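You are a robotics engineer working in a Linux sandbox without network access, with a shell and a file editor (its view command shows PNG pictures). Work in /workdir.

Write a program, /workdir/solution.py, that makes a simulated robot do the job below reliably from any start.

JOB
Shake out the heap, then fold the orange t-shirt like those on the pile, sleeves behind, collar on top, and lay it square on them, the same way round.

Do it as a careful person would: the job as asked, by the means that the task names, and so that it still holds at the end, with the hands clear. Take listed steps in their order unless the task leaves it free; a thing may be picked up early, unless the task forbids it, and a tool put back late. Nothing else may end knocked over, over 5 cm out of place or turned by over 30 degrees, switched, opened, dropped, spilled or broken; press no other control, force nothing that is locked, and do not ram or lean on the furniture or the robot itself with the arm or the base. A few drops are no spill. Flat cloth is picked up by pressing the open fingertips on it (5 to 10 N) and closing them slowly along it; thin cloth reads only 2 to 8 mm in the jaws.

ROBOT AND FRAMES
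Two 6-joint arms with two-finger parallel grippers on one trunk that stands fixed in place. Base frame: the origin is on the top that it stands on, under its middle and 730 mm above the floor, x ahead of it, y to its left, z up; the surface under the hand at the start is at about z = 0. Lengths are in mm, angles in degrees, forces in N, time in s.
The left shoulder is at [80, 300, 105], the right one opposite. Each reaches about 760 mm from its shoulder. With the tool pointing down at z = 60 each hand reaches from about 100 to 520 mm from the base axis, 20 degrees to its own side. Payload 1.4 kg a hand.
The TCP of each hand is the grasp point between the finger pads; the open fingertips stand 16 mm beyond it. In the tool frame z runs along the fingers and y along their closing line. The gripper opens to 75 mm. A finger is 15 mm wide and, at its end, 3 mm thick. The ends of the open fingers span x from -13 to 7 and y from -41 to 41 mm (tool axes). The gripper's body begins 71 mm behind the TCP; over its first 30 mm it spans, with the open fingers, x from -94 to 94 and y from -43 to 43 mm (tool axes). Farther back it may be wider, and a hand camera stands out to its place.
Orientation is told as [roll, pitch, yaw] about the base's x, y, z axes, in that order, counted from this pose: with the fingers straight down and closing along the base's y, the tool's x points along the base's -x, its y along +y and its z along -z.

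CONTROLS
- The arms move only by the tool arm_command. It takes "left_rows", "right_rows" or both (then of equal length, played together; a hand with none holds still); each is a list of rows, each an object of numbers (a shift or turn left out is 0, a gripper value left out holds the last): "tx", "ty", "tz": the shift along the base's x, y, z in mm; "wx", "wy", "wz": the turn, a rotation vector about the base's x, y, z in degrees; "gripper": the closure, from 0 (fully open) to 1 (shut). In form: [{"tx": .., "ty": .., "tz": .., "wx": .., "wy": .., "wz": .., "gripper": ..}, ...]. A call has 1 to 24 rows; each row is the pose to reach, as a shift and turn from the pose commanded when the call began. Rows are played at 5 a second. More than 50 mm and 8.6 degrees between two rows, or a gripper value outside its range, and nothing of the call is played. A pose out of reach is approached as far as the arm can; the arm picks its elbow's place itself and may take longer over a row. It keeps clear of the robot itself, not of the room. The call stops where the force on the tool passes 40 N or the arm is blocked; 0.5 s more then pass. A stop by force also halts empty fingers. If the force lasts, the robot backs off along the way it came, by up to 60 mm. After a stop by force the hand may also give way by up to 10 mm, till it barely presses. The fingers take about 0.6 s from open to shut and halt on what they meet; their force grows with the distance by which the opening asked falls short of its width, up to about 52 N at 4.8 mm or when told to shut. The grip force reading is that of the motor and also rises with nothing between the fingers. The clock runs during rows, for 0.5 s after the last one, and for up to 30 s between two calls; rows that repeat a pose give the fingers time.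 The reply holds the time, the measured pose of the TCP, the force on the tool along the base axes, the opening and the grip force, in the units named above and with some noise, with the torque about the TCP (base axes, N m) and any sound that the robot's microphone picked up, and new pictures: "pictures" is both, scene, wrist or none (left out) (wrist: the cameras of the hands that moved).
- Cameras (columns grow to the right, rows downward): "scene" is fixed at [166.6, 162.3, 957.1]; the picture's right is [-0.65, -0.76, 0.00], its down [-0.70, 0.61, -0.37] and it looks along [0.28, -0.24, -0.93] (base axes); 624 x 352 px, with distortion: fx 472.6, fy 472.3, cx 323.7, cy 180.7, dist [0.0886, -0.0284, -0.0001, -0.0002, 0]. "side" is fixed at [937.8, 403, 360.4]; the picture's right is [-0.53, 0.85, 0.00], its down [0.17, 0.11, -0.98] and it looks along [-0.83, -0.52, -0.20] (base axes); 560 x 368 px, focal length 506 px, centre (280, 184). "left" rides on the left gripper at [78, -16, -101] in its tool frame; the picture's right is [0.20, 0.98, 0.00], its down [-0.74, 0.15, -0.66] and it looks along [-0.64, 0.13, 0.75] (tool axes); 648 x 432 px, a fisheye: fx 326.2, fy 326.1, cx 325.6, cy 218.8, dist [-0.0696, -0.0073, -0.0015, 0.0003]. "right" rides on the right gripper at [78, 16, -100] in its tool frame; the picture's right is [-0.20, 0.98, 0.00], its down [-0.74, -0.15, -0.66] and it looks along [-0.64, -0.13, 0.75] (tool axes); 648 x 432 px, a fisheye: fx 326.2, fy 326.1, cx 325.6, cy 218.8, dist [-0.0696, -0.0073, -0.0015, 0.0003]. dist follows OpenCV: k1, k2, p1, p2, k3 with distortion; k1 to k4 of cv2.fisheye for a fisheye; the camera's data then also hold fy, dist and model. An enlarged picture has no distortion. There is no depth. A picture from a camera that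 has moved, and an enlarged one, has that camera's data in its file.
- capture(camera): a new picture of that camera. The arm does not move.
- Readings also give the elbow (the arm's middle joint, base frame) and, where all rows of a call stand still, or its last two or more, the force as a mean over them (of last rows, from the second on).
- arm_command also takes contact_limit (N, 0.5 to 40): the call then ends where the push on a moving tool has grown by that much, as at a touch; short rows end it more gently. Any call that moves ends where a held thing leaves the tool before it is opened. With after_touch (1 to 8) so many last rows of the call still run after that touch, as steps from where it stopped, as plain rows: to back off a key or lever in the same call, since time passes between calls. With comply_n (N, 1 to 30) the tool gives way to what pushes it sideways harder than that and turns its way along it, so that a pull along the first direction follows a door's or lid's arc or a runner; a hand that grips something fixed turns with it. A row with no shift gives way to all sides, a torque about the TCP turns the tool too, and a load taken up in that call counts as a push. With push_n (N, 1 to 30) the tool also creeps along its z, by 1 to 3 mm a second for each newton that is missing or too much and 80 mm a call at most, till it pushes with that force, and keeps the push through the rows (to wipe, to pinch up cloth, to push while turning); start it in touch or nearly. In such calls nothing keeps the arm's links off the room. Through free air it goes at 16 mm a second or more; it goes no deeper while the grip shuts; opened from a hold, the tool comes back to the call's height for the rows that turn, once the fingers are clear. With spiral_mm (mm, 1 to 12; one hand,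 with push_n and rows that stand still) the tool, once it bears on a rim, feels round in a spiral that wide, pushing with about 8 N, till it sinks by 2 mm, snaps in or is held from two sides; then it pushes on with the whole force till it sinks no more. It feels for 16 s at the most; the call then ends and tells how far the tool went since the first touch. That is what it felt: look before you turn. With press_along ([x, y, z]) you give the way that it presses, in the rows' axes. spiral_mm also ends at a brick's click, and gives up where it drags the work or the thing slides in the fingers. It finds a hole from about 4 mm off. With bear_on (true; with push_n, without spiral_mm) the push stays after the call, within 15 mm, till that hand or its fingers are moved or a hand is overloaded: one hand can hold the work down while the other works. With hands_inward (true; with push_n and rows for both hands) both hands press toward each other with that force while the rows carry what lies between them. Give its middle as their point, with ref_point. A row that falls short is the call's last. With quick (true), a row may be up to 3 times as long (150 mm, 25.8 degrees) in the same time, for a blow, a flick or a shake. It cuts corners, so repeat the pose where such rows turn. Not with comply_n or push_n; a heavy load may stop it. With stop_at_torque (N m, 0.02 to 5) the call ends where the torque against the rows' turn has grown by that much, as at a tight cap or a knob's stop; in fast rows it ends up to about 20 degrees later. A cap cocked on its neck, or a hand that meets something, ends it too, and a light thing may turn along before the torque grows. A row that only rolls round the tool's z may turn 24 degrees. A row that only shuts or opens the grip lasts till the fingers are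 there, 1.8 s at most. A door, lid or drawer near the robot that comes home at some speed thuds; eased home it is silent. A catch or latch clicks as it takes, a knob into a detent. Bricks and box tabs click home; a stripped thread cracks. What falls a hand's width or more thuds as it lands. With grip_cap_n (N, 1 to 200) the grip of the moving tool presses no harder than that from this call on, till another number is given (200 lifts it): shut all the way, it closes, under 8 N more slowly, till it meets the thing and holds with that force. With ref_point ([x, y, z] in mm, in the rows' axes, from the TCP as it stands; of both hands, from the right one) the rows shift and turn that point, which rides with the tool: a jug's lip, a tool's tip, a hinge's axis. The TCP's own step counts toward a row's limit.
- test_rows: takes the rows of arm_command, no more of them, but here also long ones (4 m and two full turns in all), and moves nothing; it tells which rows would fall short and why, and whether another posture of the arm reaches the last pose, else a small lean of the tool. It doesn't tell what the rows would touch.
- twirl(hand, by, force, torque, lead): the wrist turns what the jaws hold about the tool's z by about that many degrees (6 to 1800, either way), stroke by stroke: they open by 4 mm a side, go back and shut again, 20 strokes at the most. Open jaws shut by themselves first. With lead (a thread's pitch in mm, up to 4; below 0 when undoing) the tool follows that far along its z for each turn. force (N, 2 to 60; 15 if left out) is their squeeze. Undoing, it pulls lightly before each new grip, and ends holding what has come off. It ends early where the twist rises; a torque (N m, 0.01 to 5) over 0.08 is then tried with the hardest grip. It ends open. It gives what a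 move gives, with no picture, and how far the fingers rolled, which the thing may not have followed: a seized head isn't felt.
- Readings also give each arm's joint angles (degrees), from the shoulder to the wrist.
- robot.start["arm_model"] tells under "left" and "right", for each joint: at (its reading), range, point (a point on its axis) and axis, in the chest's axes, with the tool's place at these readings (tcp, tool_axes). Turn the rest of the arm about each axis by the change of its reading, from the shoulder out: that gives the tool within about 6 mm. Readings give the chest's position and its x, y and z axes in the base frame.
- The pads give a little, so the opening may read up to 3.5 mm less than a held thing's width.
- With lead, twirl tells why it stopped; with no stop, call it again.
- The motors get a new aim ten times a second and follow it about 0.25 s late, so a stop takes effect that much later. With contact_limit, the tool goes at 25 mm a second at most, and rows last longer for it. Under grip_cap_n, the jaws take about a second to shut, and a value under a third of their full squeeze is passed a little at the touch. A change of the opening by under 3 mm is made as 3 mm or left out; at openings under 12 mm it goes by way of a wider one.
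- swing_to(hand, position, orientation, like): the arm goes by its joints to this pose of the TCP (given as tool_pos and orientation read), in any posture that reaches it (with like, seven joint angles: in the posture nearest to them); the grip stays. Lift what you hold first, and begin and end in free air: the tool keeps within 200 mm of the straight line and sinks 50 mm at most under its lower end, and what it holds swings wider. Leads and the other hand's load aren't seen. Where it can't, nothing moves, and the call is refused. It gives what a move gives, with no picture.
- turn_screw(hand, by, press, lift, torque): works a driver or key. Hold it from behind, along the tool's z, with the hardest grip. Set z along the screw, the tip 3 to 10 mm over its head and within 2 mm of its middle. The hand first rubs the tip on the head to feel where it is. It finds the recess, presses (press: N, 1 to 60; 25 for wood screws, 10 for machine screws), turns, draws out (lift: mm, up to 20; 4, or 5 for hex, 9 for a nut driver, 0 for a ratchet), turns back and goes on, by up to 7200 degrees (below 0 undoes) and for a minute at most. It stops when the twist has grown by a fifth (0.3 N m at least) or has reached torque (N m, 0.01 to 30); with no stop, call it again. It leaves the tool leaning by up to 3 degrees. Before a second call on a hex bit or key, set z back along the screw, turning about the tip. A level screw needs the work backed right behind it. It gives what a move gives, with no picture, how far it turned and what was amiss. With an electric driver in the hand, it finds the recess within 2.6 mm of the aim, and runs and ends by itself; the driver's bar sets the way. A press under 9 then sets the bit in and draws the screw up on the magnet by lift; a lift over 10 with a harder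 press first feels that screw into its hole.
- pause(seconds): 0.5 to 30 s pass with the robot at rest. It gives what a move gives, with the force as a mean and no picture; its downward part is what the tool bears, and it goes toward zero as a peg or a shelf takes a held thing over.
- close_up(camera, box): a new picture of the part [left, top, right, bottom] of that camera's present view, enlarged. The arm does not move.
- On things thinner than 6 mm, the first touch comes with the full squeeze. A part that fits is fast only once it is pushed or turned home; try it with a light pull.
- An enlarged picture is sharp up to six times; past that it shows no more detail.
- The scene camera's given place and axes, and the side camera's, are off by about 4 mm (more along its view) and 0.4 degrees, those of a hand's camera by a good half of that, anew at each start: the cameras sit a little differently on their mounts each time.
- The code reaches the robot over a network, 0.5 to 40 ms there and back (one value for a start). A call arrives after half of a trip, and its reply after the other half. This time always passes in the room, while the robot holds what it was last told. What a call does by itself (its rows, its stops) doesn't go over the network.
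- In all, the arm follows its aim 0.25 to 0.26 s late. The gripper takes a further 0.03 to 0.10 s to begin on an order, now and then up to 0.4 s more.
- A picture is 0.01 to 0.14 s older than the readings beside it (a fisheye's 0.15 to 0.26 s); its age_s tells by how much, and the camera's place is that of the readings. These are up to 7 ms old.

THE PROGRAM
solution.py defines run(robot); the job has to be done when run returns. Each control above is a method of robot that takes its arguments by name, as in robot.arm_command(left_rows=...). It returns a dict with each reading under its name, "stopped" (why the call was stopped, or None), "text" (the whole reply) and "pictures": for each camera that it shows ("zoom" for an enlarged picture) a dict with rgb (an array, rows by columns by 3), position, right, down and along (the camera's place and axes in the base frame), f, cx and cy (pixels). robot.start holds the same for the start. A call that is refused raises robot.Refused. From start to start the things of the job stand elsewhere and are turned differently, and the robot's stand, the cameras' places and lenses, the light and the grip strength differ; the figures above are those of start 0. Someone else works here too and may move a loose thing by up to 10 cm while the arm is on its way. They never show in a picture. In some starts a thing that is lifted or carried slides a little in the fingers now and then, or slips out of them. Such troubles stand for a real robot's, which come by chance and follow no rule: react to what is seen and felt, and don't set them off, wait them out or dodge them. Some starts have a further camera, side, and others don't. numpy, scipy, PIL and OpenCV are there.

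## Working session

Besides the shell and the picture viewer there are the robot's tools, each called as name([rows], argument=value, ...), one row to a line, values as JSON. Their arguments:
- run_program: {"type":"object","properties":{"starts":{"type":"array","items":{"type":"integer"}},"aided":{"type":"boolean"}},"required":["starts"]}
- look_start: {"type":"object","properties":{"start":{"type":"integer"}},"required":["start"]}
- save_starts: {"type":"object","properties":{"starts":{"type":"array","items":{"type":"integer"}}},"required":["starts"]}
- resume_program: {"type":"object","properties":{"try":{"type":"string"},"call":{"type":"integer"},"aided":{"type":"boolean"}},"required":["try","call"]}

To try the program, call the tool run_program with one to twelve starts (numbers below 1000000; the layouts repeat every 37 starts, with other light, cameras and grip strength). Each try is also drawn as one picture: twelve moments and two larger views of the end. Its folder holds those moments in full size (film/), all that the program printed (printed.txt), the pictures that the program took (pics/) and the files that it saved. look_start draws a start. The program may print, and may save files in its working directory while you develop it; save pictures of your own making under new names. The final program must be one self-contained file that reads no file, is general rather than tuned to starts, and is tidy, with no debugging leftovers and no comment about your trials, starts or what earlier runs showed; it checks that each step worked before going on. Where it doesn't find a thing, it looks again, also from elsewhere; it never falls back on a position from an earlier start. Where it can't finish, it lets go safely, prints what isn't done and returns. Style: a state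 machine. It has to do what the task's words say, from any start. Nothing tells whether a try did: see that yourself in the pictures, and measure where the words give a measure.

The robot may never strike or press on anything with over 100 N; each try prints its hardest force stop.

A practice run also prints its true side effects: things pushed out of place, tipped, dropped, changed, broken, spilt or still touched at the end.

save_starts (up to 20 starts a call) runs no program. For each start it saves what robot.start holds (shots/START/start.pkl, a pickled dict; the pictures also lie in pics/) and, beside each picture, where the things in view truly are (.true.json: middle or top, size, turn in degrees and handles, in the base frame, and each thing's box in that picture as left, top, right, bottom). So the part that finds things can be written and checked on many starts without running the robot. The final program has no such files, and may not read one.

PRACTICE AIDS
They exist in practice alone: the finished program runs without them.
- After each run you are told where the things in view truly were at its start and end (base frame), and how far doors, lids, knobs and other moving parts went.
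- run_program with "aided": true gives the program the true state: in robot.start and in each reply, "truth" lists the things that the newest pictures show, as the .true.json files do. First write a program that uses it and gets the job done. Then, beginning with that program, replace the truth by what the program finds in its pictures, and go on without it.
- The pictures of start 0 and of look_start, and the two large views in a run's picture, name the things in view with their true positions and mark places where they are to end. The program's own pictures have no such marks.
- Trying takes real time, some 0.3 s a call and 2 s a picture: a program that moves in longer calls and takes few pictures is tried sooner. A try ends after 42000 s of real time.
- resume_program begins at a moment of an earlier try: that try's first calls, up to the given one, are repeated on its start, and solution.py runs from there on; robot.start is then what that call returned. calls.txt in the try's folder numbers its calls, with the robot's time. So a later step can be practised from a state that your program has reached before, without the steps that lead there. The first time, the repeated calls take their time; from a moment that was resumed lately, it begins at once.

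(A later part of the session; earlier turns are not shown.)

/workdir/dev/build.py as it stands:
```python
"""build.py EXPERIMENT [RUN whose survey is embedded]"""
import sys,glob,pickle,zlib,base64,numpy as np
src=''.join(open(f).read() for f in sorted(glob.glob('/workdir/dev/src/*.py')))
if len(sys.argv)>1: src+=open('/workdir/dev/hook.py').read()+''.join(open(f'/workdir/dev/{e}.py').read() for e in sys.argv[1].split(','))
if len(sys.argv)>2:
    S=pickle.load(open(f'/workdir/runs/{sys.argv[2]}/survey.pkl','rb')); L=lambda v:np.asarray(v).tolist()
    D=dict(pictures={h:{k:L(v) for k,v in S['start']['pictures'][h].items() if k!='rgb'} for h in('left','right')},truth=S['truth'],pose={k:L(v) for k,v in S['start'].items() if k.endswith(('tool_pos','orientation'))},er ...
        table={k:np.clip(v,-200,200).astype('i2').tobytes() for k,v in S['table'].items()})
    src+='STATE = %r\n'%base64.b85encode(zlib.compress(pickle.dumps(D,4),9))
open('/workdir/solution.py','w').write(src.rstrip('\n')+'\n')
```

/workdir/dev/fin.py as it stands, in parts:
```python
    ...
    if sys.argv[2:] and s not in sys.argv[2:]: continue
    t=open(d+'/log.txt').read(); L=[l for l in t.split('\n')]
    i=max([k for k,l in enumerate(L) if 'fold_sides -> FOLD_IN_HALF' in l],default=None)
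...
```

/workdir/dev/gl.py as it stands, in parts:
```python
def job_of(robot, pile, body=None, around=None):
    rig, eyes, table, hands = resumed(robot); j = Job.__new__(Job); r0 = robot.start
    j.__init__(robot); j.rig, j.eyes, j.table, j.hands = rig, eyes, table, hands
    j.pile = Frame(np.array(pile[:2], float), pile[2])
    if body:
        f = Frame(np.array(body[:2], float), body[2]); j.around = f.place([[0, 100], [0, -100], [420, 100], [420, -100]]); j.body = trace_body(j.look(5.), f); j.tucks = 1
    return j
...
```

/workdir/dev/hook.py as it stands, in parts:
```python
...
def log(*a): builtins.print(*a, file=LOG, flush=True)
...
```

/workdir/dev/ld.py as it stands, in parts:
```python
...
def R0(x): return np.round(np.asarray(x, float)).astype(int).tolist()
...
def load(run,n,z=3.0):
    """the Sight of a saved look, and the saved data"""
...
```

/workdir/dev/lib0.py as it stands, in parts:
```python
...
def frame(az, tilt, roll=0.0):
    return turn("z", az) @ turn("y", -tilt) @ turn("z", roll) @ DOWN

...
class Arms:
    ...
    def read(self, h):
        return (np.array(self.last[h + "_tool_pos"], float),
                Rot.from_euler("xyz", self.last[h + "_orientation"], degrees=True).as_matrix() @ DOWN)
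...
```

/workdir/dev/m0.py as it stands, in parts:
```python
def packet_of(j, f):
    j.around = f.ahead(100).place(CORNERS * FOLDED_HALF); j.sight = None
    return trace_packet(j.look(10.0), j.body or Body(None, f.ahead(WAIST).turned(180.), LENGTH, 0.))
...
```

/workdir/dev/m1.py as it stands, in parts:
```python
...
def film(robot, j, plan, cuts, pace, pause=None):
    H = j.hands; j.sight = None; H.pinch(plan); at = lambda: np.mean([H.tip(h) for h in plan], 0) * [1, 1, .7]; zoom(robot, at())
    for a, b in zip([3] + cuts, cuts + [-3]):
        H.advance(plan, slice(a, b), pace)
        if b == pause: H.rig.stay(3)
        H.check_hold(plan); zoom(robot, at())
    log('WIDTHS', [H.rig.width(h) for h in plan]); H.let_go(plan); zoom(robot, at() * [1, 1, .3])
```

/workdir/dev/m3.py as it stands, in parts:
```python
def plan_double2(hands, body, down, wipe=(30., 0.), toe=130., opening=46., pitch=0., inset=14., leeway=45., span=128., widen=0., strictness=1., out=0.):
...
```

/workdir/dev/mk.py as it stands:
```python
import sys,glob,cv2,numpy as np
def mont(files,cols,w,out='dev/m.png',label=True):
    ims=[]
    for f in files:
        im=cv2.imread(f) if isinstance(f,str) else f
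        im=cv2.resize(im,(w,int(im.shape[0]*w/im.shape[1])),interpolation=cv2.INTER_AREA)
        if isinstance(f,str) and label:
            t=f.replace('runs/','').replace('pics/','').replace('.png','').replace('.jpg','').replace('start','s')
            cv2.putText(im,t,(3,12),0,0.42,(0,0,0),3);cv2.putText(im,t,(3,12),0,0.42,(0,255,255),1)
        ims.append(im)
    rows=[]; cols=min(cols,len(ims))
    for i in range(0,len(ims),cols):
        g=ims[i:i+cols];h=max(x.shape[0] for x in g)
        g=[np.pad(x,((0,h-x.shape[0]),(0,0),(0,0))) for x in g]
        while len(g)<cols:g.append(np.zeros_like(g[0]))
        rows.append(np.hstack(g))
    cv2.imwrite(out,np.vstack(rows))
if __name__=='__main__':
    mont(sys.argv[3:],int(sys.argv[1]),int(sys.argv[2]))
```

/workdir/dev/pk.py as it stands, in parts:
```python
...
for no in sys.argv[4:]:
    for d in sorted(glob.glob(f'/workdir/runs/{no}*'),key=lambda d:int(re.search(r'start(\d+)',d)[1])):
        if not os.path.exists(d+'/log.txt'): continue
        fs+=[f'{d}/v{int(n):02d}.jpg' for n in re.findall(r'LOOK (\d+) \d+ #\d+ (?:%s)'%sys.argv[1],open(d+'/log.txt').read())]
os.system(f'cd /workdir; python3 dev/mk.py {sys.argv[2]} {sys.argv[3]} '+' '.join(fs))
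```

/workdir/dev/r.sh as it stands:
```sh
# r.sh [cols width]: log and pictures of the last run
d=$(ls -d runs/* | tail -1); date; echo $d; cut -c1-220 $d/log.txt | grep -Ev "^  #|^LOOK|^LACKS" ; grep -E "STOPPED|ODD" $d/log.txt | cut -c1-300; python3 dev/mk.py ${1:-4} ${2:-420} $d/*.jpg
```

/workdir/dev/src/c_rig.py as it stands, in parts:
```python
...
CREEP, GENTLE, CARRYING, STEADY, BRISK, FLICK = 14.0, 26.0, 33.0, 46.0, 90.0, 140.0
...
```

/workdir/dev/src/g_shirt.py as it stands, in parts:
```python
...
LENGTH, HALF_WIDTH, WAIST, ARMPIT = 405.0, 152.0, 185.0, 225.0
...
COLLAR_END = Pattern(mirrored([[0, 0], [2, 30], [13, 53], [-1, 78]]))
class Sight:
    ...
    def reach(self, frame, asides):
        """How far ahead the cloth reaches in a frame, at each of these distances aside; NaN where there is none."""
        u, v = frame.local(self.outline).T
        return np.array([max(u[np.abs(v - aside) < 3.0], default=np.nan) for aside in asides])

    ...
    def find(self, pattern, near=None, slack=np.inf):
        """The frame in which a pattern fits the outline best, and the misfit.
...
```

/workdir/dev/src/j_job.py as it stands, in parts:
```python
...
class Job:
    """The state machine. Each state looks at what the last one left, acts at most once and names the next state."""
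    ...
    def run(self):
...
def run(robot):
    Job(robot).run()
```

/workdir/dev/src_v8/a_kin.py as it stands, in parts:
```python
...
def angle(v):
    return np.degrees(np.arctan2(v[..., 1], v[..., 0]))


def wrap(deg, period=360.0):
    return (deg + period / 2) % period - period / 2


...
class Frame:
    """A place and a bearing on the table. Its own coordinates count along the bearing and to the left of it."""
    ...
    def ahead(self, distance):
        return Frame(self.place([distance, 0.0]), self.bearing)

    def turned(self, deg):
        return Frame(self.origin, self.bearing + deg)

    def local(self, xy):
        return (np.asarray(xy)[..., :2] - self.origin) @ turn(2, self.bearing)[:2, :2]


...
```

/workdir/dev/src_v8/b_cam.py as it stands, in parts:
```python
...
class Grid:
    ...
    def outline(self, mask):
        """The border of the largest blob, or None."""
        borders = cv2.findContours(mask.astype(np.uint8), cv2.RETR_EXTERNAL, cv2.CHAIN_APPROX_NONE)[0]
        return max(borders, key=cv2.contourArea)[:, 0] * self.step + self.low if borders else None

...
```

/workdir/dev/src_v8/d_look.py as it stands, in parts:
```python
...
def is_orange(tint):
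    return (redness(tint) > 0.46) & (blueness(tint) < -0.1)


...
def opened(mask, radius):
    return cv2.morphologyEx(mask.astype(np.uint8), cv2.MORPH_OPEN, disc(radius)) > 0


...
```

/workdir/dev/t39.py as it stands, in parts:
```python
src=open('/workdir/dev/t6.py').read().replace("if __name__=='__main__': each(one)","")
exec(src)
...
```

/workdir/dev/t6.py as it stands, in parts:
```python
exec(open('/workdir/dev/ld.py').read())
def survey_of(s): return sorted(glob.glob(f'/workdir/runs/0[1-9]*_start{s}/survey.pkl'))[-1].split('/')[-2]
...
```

resume_program(try="047_start13", call=180, aided=true)

```text
start 13: the program ran to its end; ended at 309 s after 29 calls; force stops 0; side effects: none; picture: runs/070_start13/film.png
truly, at the start (base frame, mm): orange t-shirt middle [435.0, -253.0, 31.0], its own corners (two of the hem, then the upper outer ends) [[502.0, -254.0, 2.0], [447.0, -255.0, 2.0], [406.0, -156.0, 1.0], [487.0, -331.0, 1.0]], the middle of its top edge [333.0, -238.0, 2.0], 21% lying open; folded blue t-shirt middle [473.0, 203.0, 39.0], turned 66.0 degrees; folded white t-shirt middle [479.0, 206.0, 18.0], turned 63.0 degrees; linen board middle [476.0, 207.0, 4.0], turned 65.0 degrees; small wash basket middle [151.0, -614.0, 33.0], turned 93.0 degrees
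truly, at the end (base frame, mm): orange t-shirt middle [335.0, -228.0, 16.0], its own corners (two of the hem, then the upper outer ends) [[294.0, -266.0, 11.0], [283.0, -215.0, 6.0], [261.0, -252.0, 19.0], [382.0, -229.0, 16.0]], the middle of its top edge [242.0, -275.0, 11.0], 28% lying open
```

```bash
cd /workdir; sh dev/r.sh 3 450
```

```text
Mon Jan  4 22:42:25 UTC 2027
runs/070_start13
BODY [210, -305] 32 len 401 k 4.5 [87, 92, 94, 96, 92, 90, 82] [88, 93, 98, 97, 90, 76, 80]
PINCH [('r', (-15, 10, 0), (-15, 10, 0), 3.2), ('l', (0, -30, 0), (0, -10, -30), 7.2)]
WIDTHS [2.9, 3.8]
PACKET [415, -174] 214.5 [219, 191, 219] fill 0.88
```

View /workdir/dev/m.png

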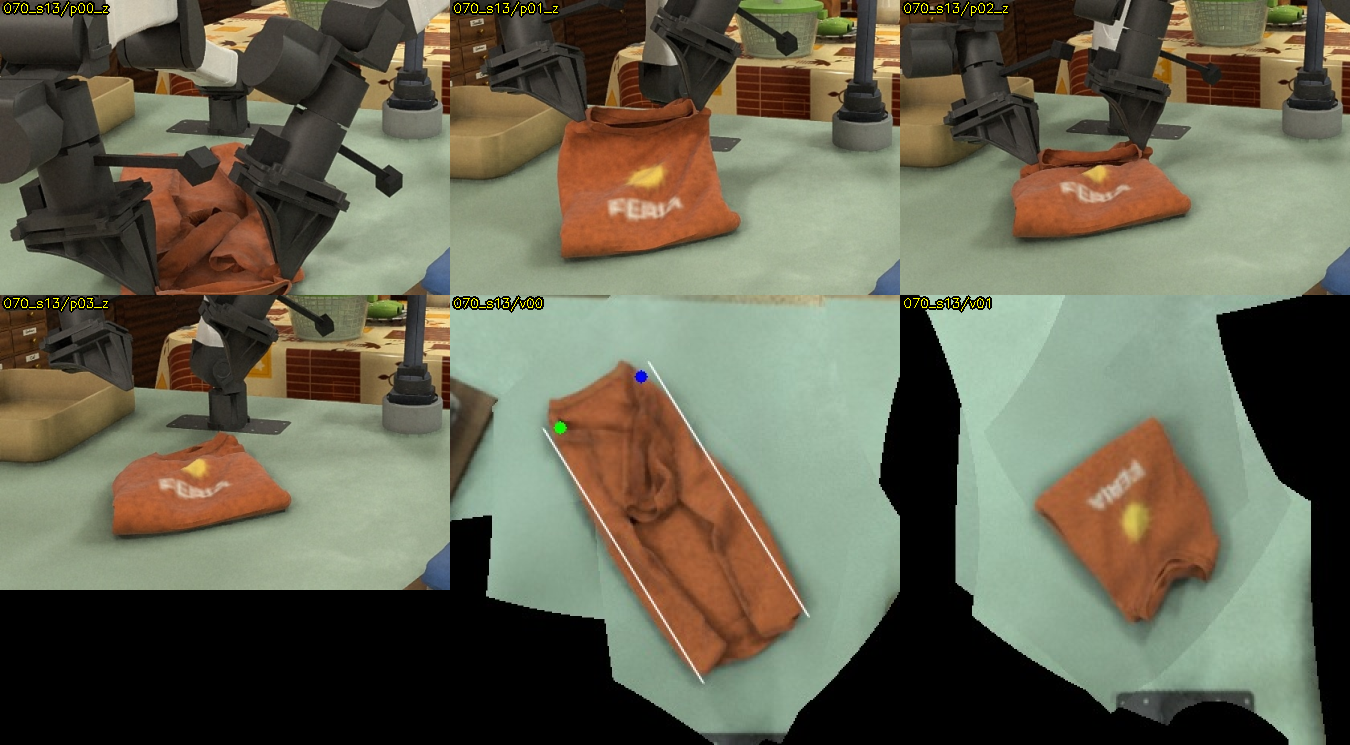

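```bash
cd /workdir; cat > dev/m2.py <<'E'

def main(robot):
    if robot.start['time_s'] < 1: return Job(robot).run()
    j = job_of(robot, (474, 202, -23), (209, -303, 32))
    film(robot, j, plan_double2(j.hands, j.body, [[-180, 160], [-255, 120], [-298, 70], [-320, 26]], (34., 8.), toe=165., pitch=30., widen=22., strictness=3., leeway=30., out=22.), [], CARRYING)
    j.body = replace(j.body, frame=j.body.frame.ahead(60.))
    packet_of(j, j.body.frame.ahead(WAIST).turned(180.))
E
python3 dev/build.py m0,trace,gl,x1,m1,m3,m2 045_start13
```

```text
(no output)
```

resume_program(try="047_start13", call=180, aided=true)

```text
start 13: the program ran to its end; ended at 309 s after 27 calls; force stops 0; side effects: none; picture: runs/071_start13/film.png
truly, at the start (base frame, mm): orange t-shirt middle [435.0, -253.0, 31.0], its own corners (two of the hem, then the upper outer ends) [[502.0, -254.0, 2.0], [447.0, -255.0, 2.0], [406.0, -156.0, 1.0], [487.0, -331.0, 1.0]], the middle of its top edge [333.0, -238.0, 2.0], 21% lying open; folded blue t-shirt middle [473.0, 203.0, 39.0], turned 66.0 degrees; folded white t-shirt middle [479.0, 206.0, 18.0], turned 63.0 degrees; linen board middle [476.0, 207.0, 4.0], turned 65.0 degrees; small wash basket middle [151.0, -614.0, 33.0], turned 93.0 degrees
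truly, at the end (base frame, mm): orange t-shirt middle [325.0, -241.0, 16.0], its own corners (two of the hem, then the upper outer ends) [[295.0, -274.0, 4.0], [283.0, -225.0, 6.0], [242.0, -254.0, 1.0], [354.0, -244.0, 11.0]], the middle of its top edge [251.0, -268.0, 32.0], 27% lying open
```

```bash
cd /workdir; sh dev/r.sh 3 450
```

```text
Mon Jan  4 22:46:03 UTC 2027
runs/071_start13
BODY [209, -304] 32 len 402 k 4.6 [87, 92, 94, 95, 91, 88, 80] [87, 94, 99, 98, 90, 78, 82]
PINCH [('l', (0, -30, 0), (0, -10, -30), 7.0), ('r', (-15, 10, 0), (-15, 0, 0), 3.4)]
WIDTHS [3.6, 3.2]
PACKET [412, -188] 214.5 [221, 195, 229] fill 0.87
```

View /workdir/dev/m.png

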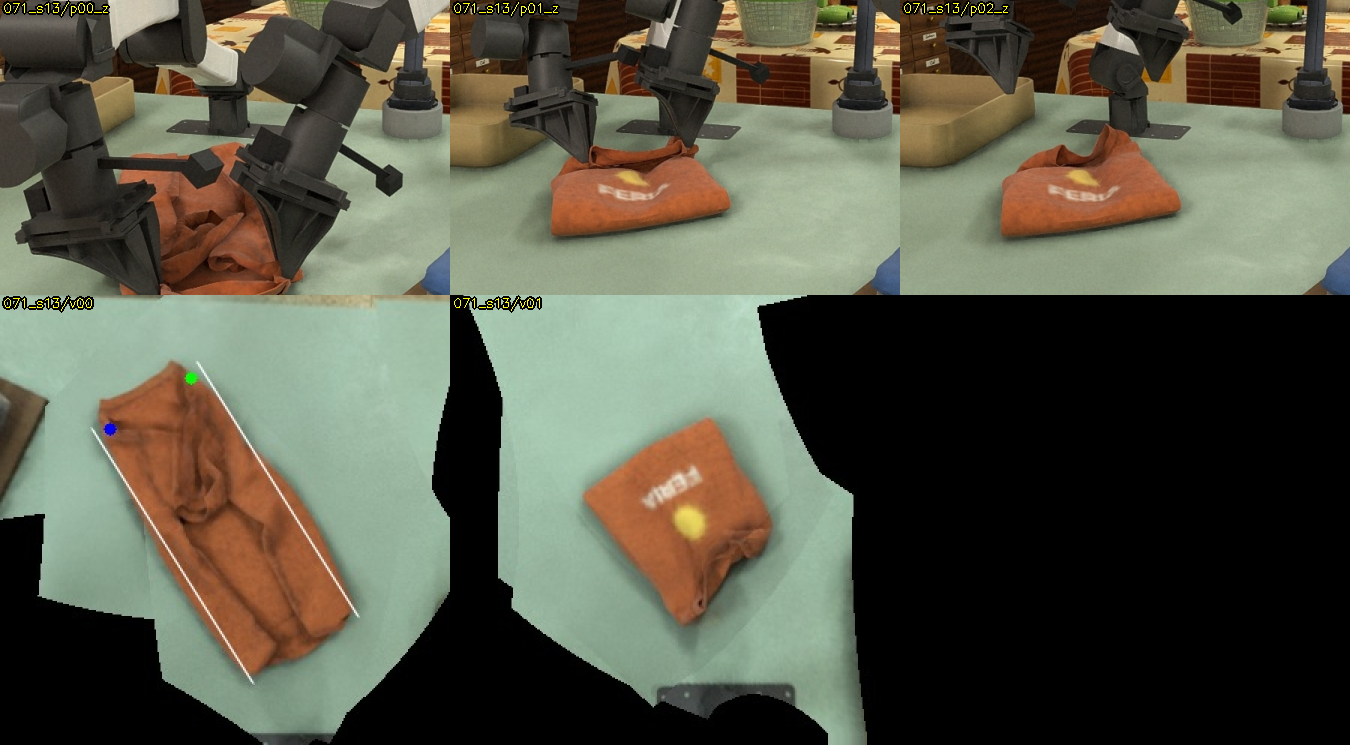

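```bash
cd /workdir; grep -n "def pressing" -A14 dev/src/a_kin.py; grep -n "class Frame" -A22 dev/src/*.py | cut -d- -f3-; grep -n "class Table" -A48 dev/src/d_look.py | cut -d- -f2-
```

```text
168:    def pressing(self, q, newtons):
169-        """The aim with which the soft joints, held up at q, press the tool down with this force."""
170-        levers = (self.pose(q + np.degrees(1e-3) * np.eye(6))[0] - self.pose(q)[0])[:, 2] / 1e-3
171-        return q - np.degrees(newtons * levers / STIFFNESS)
172-
173-    def bearing(self, p):
174-        return angle(np.asarray(p)[..., :2] - self.base[:2])
175-
176-
177-def outreach(q):
178-    """How far the wrist lies out from the first joint's axis. Close to that axis the arm can't be steered."""
179-    return 20.0 + np.sin(link_pitches(q)) @ [UPPER_ARM, FOREARM, WRIST]
180-
181-
182-def own_gap(balls):
dev/src/a_kin.py:62:class Frame:
    """A place and a bearing on the table. Its own coordinates count along the bearing and to the left of it."""
    origin: np.ndarray
    bearing: float

    def place(self, local):
        return self.origin + np.asarray(local, float) @ turn(2, self.bearing)[:2, :2].T

    def ahead(self, distance):
        return Frame(self.place([distance, 0.0]), self.bearing)

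    def turned(self, deg):
        return Frame(self.origin, self.bearing + deg)

    def local(self, xy):
        return (np.asarray(xy)[..., :2] - self.origin) @ turn(2, self.bearing)[:2, :2]


# ---------------------------------------------------------------- arm model

HANDS = ("left", "right")
OTHER = {"left": "right", "right": "left"}
FINGERS_DOWN = np.diag([-1.0, 1.0, -1.0])
130:class Table:
    """Where the table is free for the shirt, and how high a hand has to stay elsewhere."""

    def __init__(self):
        self.grid = Grid([[-620.0, -980.0], [900.0, 980.0]], 0.0, 6.0)
        self.bare = np.zeros(self.grid.shape, bool)
        self.heights, self.awkward_lanes = None, []
        self.inland = self.clearance = self.room = None     # distances from the edge, from things, and from anything

    def chart(self, eyes, views):
        mosaic = Mosaic(eyes, views, self.grid, 0.0)
        bare = mosaic.share(lambda tint: is_table(tint) | is_orange(tint)) > 0.3
        if self.inland is None:
            border = self.grid.outline(opened(mosaic.share(is_table) > 0.5, 3))
            if border is None:
                raise Setback("the table is not in sight")
            self.inland = depth_in(self.grid.fill(cv2.convexHull(border.astype(np.float32))[:, 0]), self.grid.step)
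            self.bare = bare
        self.bare = np.where(mosaic.details.max(0) > 0.42, bare, self.bare) & (self.inland > 0)
        plates = (np.abs(np.abs(self.grid.points - [60.0, 0.0]) - [0.0, 300.0]) < [40.0, 104.0]).all(-1)
        free = opened(closed(self.bare | plates, 2), 2)
        self.room = depth_in(free & ~plates, self.grid.step)
        self.clearance = depth_in((free | (self.inland < 20)) & ~plates, self.grid.step)
        by_pile = depth_in(opened(mosaic.share(is_blue) > 0.6, 3), self.grid.step) > -75.0
        heights = np.select([self.inland < -80, free | (self.inland < 10), by_pile], [150.0, 0.0, PILE_TOP - 4.0], 66.0)
        self.heights = cv2.dilate(heights, disc(5))
        return mosaic

    def has_changed(self, sight):
        """Whether something stands beside the shirt where the table was bare."""
        strange = sight.mosaic.mask(lambda tint: ~is_table(tint) & ~is_orange(tint)) & (sight.depth < -20.0)
        return opened(strange & (self.grid.sample(self.room, sight.grid.points) > 25.0), 6).any()
```

```bash
cd /workdir; cat > dev/t40.py <<'E'
exec(open('/workdir/dev/ld.py').read())
import re,os
def looks(tag,nos):
    for no in nos:
        for d in sorted(glob.glob(f'/workdir/runs/{no}*')):
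            if os.path.exists(d+'/log.txt'):
                for n in re.findall(r'LOOK (\d+) \d+ #\d+ (?:%s)'%tag,open(d+'/log.txt').read()): yield d.split('/')[-1],int(n)
if __name__=='__main__':
  ims=[]
  for run,n in list(looks('stack',['045','066']))+[(f'{r}_start13',k) for r,k in(('056',0),('067',0),('068',1),('069',1),('070',1),('071',1))]:
    s,D=load(run,n,10.); t=s.mosaic.tint; inner=s.depth>8; med=np.median(t[inner],0); d=t-med
    light=(d[...,1]>0.35)&~is_orange(t-[0.04,0,0])&inner
    dot=light&(d[...,2]<0.62*d[...,1]+0.0); dot=opened(light&(d[...,2]<d[...,1]),2); txt=light&(d[...,2]>d[...,1])
    P=s.grid.points
    if dot.sum()<5: print(run,n,'no dot',txt.sum()); continue
    c=P[dot].mean(0); m=s.points.mean(0); _,_,b=cv2.minAreaRect(s.outline.astype('f4')); a=angle(c-P[txt].mean(0)); b=b+90*np.round(wrap(a-b)/90)
    f=Frame(c,b); col,mis=s.find(COLLAR_END,f.ahead(100.))
    print(run,n,'dot',dot.sum(),np.round(d[dot].mean(0),2).tolist(),'txt',txt.sum(),np.round(d[txt].mean(0),2).tolist(),R0(f.local(P[txt].mean(0))),'reach',R0(np.nan_to_num(s.reach(f,[-75,-53,-25,0,25,53,75]))),'back',R0(s.reach(f.turned(180),[0])),'collar',R0(f.local(col.origin)),round(mis,1))
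E
python3 dev/t40.py
```

```text
045_start10 11 dot 241 [0.18, 0.54, 0.28] txt 390 [0.2, 0.52, 0.83] [-47, 11] reach [90, 88, 71, 69, 68, 73, 90] back [99] collar [71, -12] 4.9
045_start13 7 dot 274 [0.25, 0.64, 0.38] txt 430 [0.15, 0.54, 0.91] [-45, 8] reach [72, 84, 78, 76, 76, 85, 85] back [96] collar [76, 10] 1.5
045_start15 8 dot 113 [0.25, 0.61, 0.36] txt 393 [0.25, 0.61, 0.94] [-38, 5] reach [77, 101, 107, 109, 108, 108, 107] back [73] collar [103, 18] 4.1
045_start18 8 dot 91 [0.24, 0.61, 0.38] txt 456 [0.19, 0.58, 0.95] [-36, 0] reach [90, 116, 109, 105, 102, 98, 95] back [77] collar [99, 13] 4.0
045_start2 11 dot 381 [0.23, 0.61, 0.37] txt 482 [0.2, 0.56, 0.9] [-53, 5] reach [80, 79, 83, 73, 72, 82, 75] back [101] collar [72, 9] 2.6
045_start6 10 dot 267 [0.22, 0.6, 0.36] txt 459 [0.18, 0.55, 0.91] [-47, 1] reach [77, 74, 80, 71, 70, 79, 80] back [108] collar [70, 15] 2.7
045_start7 12 dot 104 [0.28, 0.64, 0.39] txt 421 [0.24, 0.62, 0.95] [-37, 7] reach [70, 110, 110, 111, 111, 111, 99] back [72] collar [106, 4] 4.7
045_start8 9 dot 484 [0.26, 0.65, 0.41] txt 463 [0.17, 0.56, 0.93] [-55, 4] reach [107, 128, 121, 118, 120, 125, 114] back [99] collar [117, 2] 3.1
066_start104 9 dot 383 [0.2, 0.58, 0.32] txt 359 [0.16, 0.54, 0.88] [-53, -9] reach [117, 134, 131, 128, 131, 123, 119] back [96] collar [124, 12] 4.6
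066_start106 9 dot 363 [0.2, 0.58, 0.37] txt 412 [0.16, 0.51, 0.85] [-52, 10] reach [89, 92, 81, 80, 90, 95, 85] back [99] collar [83, -7] 2.3
066_start76 10 dot 269 [0.24, 0.64, 0.42] txt 448 [0.18, 0.55, 0.9] [-45, 3] reach [91, 93, 90, 96, 96, 96, 96] back [87] collar [89, -5] 3.3
066_start77 8 dot 298 [0.18, 0.6, 0.36] txt 364 [0.15, 0.52, 0.85] [-47, 9] reach [89, 90, 88, 83, 90, 88, 80] back [93] collar [83, 0] 3.5
066_start78 17 dot 429 [0.21, 0.6, 0.38] txt 453 [0.17, 0.54, 0.9] [-54, 4] reach [109, 125, 123, 119, 131, 118, 114] back [109] collar [117, 11] 5.3
066_start80 10 no dot 344
066_start81 16 dot 58 [0.16, 0.51, 0.3] txt 444 [0.18, 0.55, 0.9] [-37, -1] reach [92, 85, 75, 73, 70, 91, 85] back [89] collar [74, -23] 4.1
066_start81 17 dot 158 [0.24, 0.64, 0.37] txt 460 [0.21, 0.61, 0.96] [-39, 6] reach [88, 79, 95, 110, 105, 85, 104] back [84] collar [86, -43] 3.1
066_start84 8 dot 359 [0.25, 0.65, 0.39] txt 373 [0.16, 0.55, 0.9] [-52, 5] reach [114, 134, 134, 130, 127, 127, 119] back [92] collar [124, 11] 4.8
066_start84 9 dot 424 [0.28, 0.68, 0.42] txt 376 [0.14, 0.53, 0.89] [-54, 4] reach [116, 128, 124, 118, 122, 129, 115] back [96] collar [118, 0] 3.0
066_start91 9 dot 225 [0.22, 0.62, 0.36] txt 376 [0.15, 0.53, 0.88] [-44, 10] reach [80, 80, 82, 88, 88, 88, 86] back [92] collar [79, -11] 3.7
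066_start92 10 no dot 424
066_start99 8 dot 406 [0.26, 0.66, 0.4] txt 390 [0.19, 0.56, 0.9] [-53, -2] reach [120, 119, 114, 113, 115, 115, 118] back [80] collar [111, 6] 2.9
056_start13 0 dot 344 [0.22, 0.61, 0.36] txt 451 [0.21, 0.59, 0.94] [-54, 6] reach [117, 132, 124, 122, 127, 123, 89] back [106] collar [119, -10] 5.1
067_start13 0 dot 396 [0.24, 0.65, 0.37] txt 432 [0.21, 0.59, 0.94] [-52, 4] reach [113, 133, 121, 118, 118, 124, 99] back [79] collar [117, -2] 3.6
068_start13 1 dot 250 [0.2, 0.58, 0.34] txt 360 [0.18, 0.55, 0.9] [-47, -2] reach [106, 108, 99, 109, 118, 100, 77] back [96] collar [102, -17] 5.7
069_start13 1 dot 160 [0.18, 0.56, 0.32] txt 448 [0.19, 0.58, 0.94] [-42, 6] reach [79, 103, 73, 72, 81, 80, 74] back [105] collar [78, 2] 4.2
070_start13 1 dot 297 [0.21, 0.59, 0.34] txt 415 [0.17, 0.56, 0.92] [-50, 9] reach [111, 117, 104, 95, 116, 107, 78] back [103] collar [102, -9] 3.5
071_start13 1 dot 358 [0.23, 0.63, 0.37] txt 429 [0.19, 0.57, 0.93] [-51, 9] reach [109, 107, 95, 84, 79, 86, 75] back [114] collar [87, -4] 2.5
```

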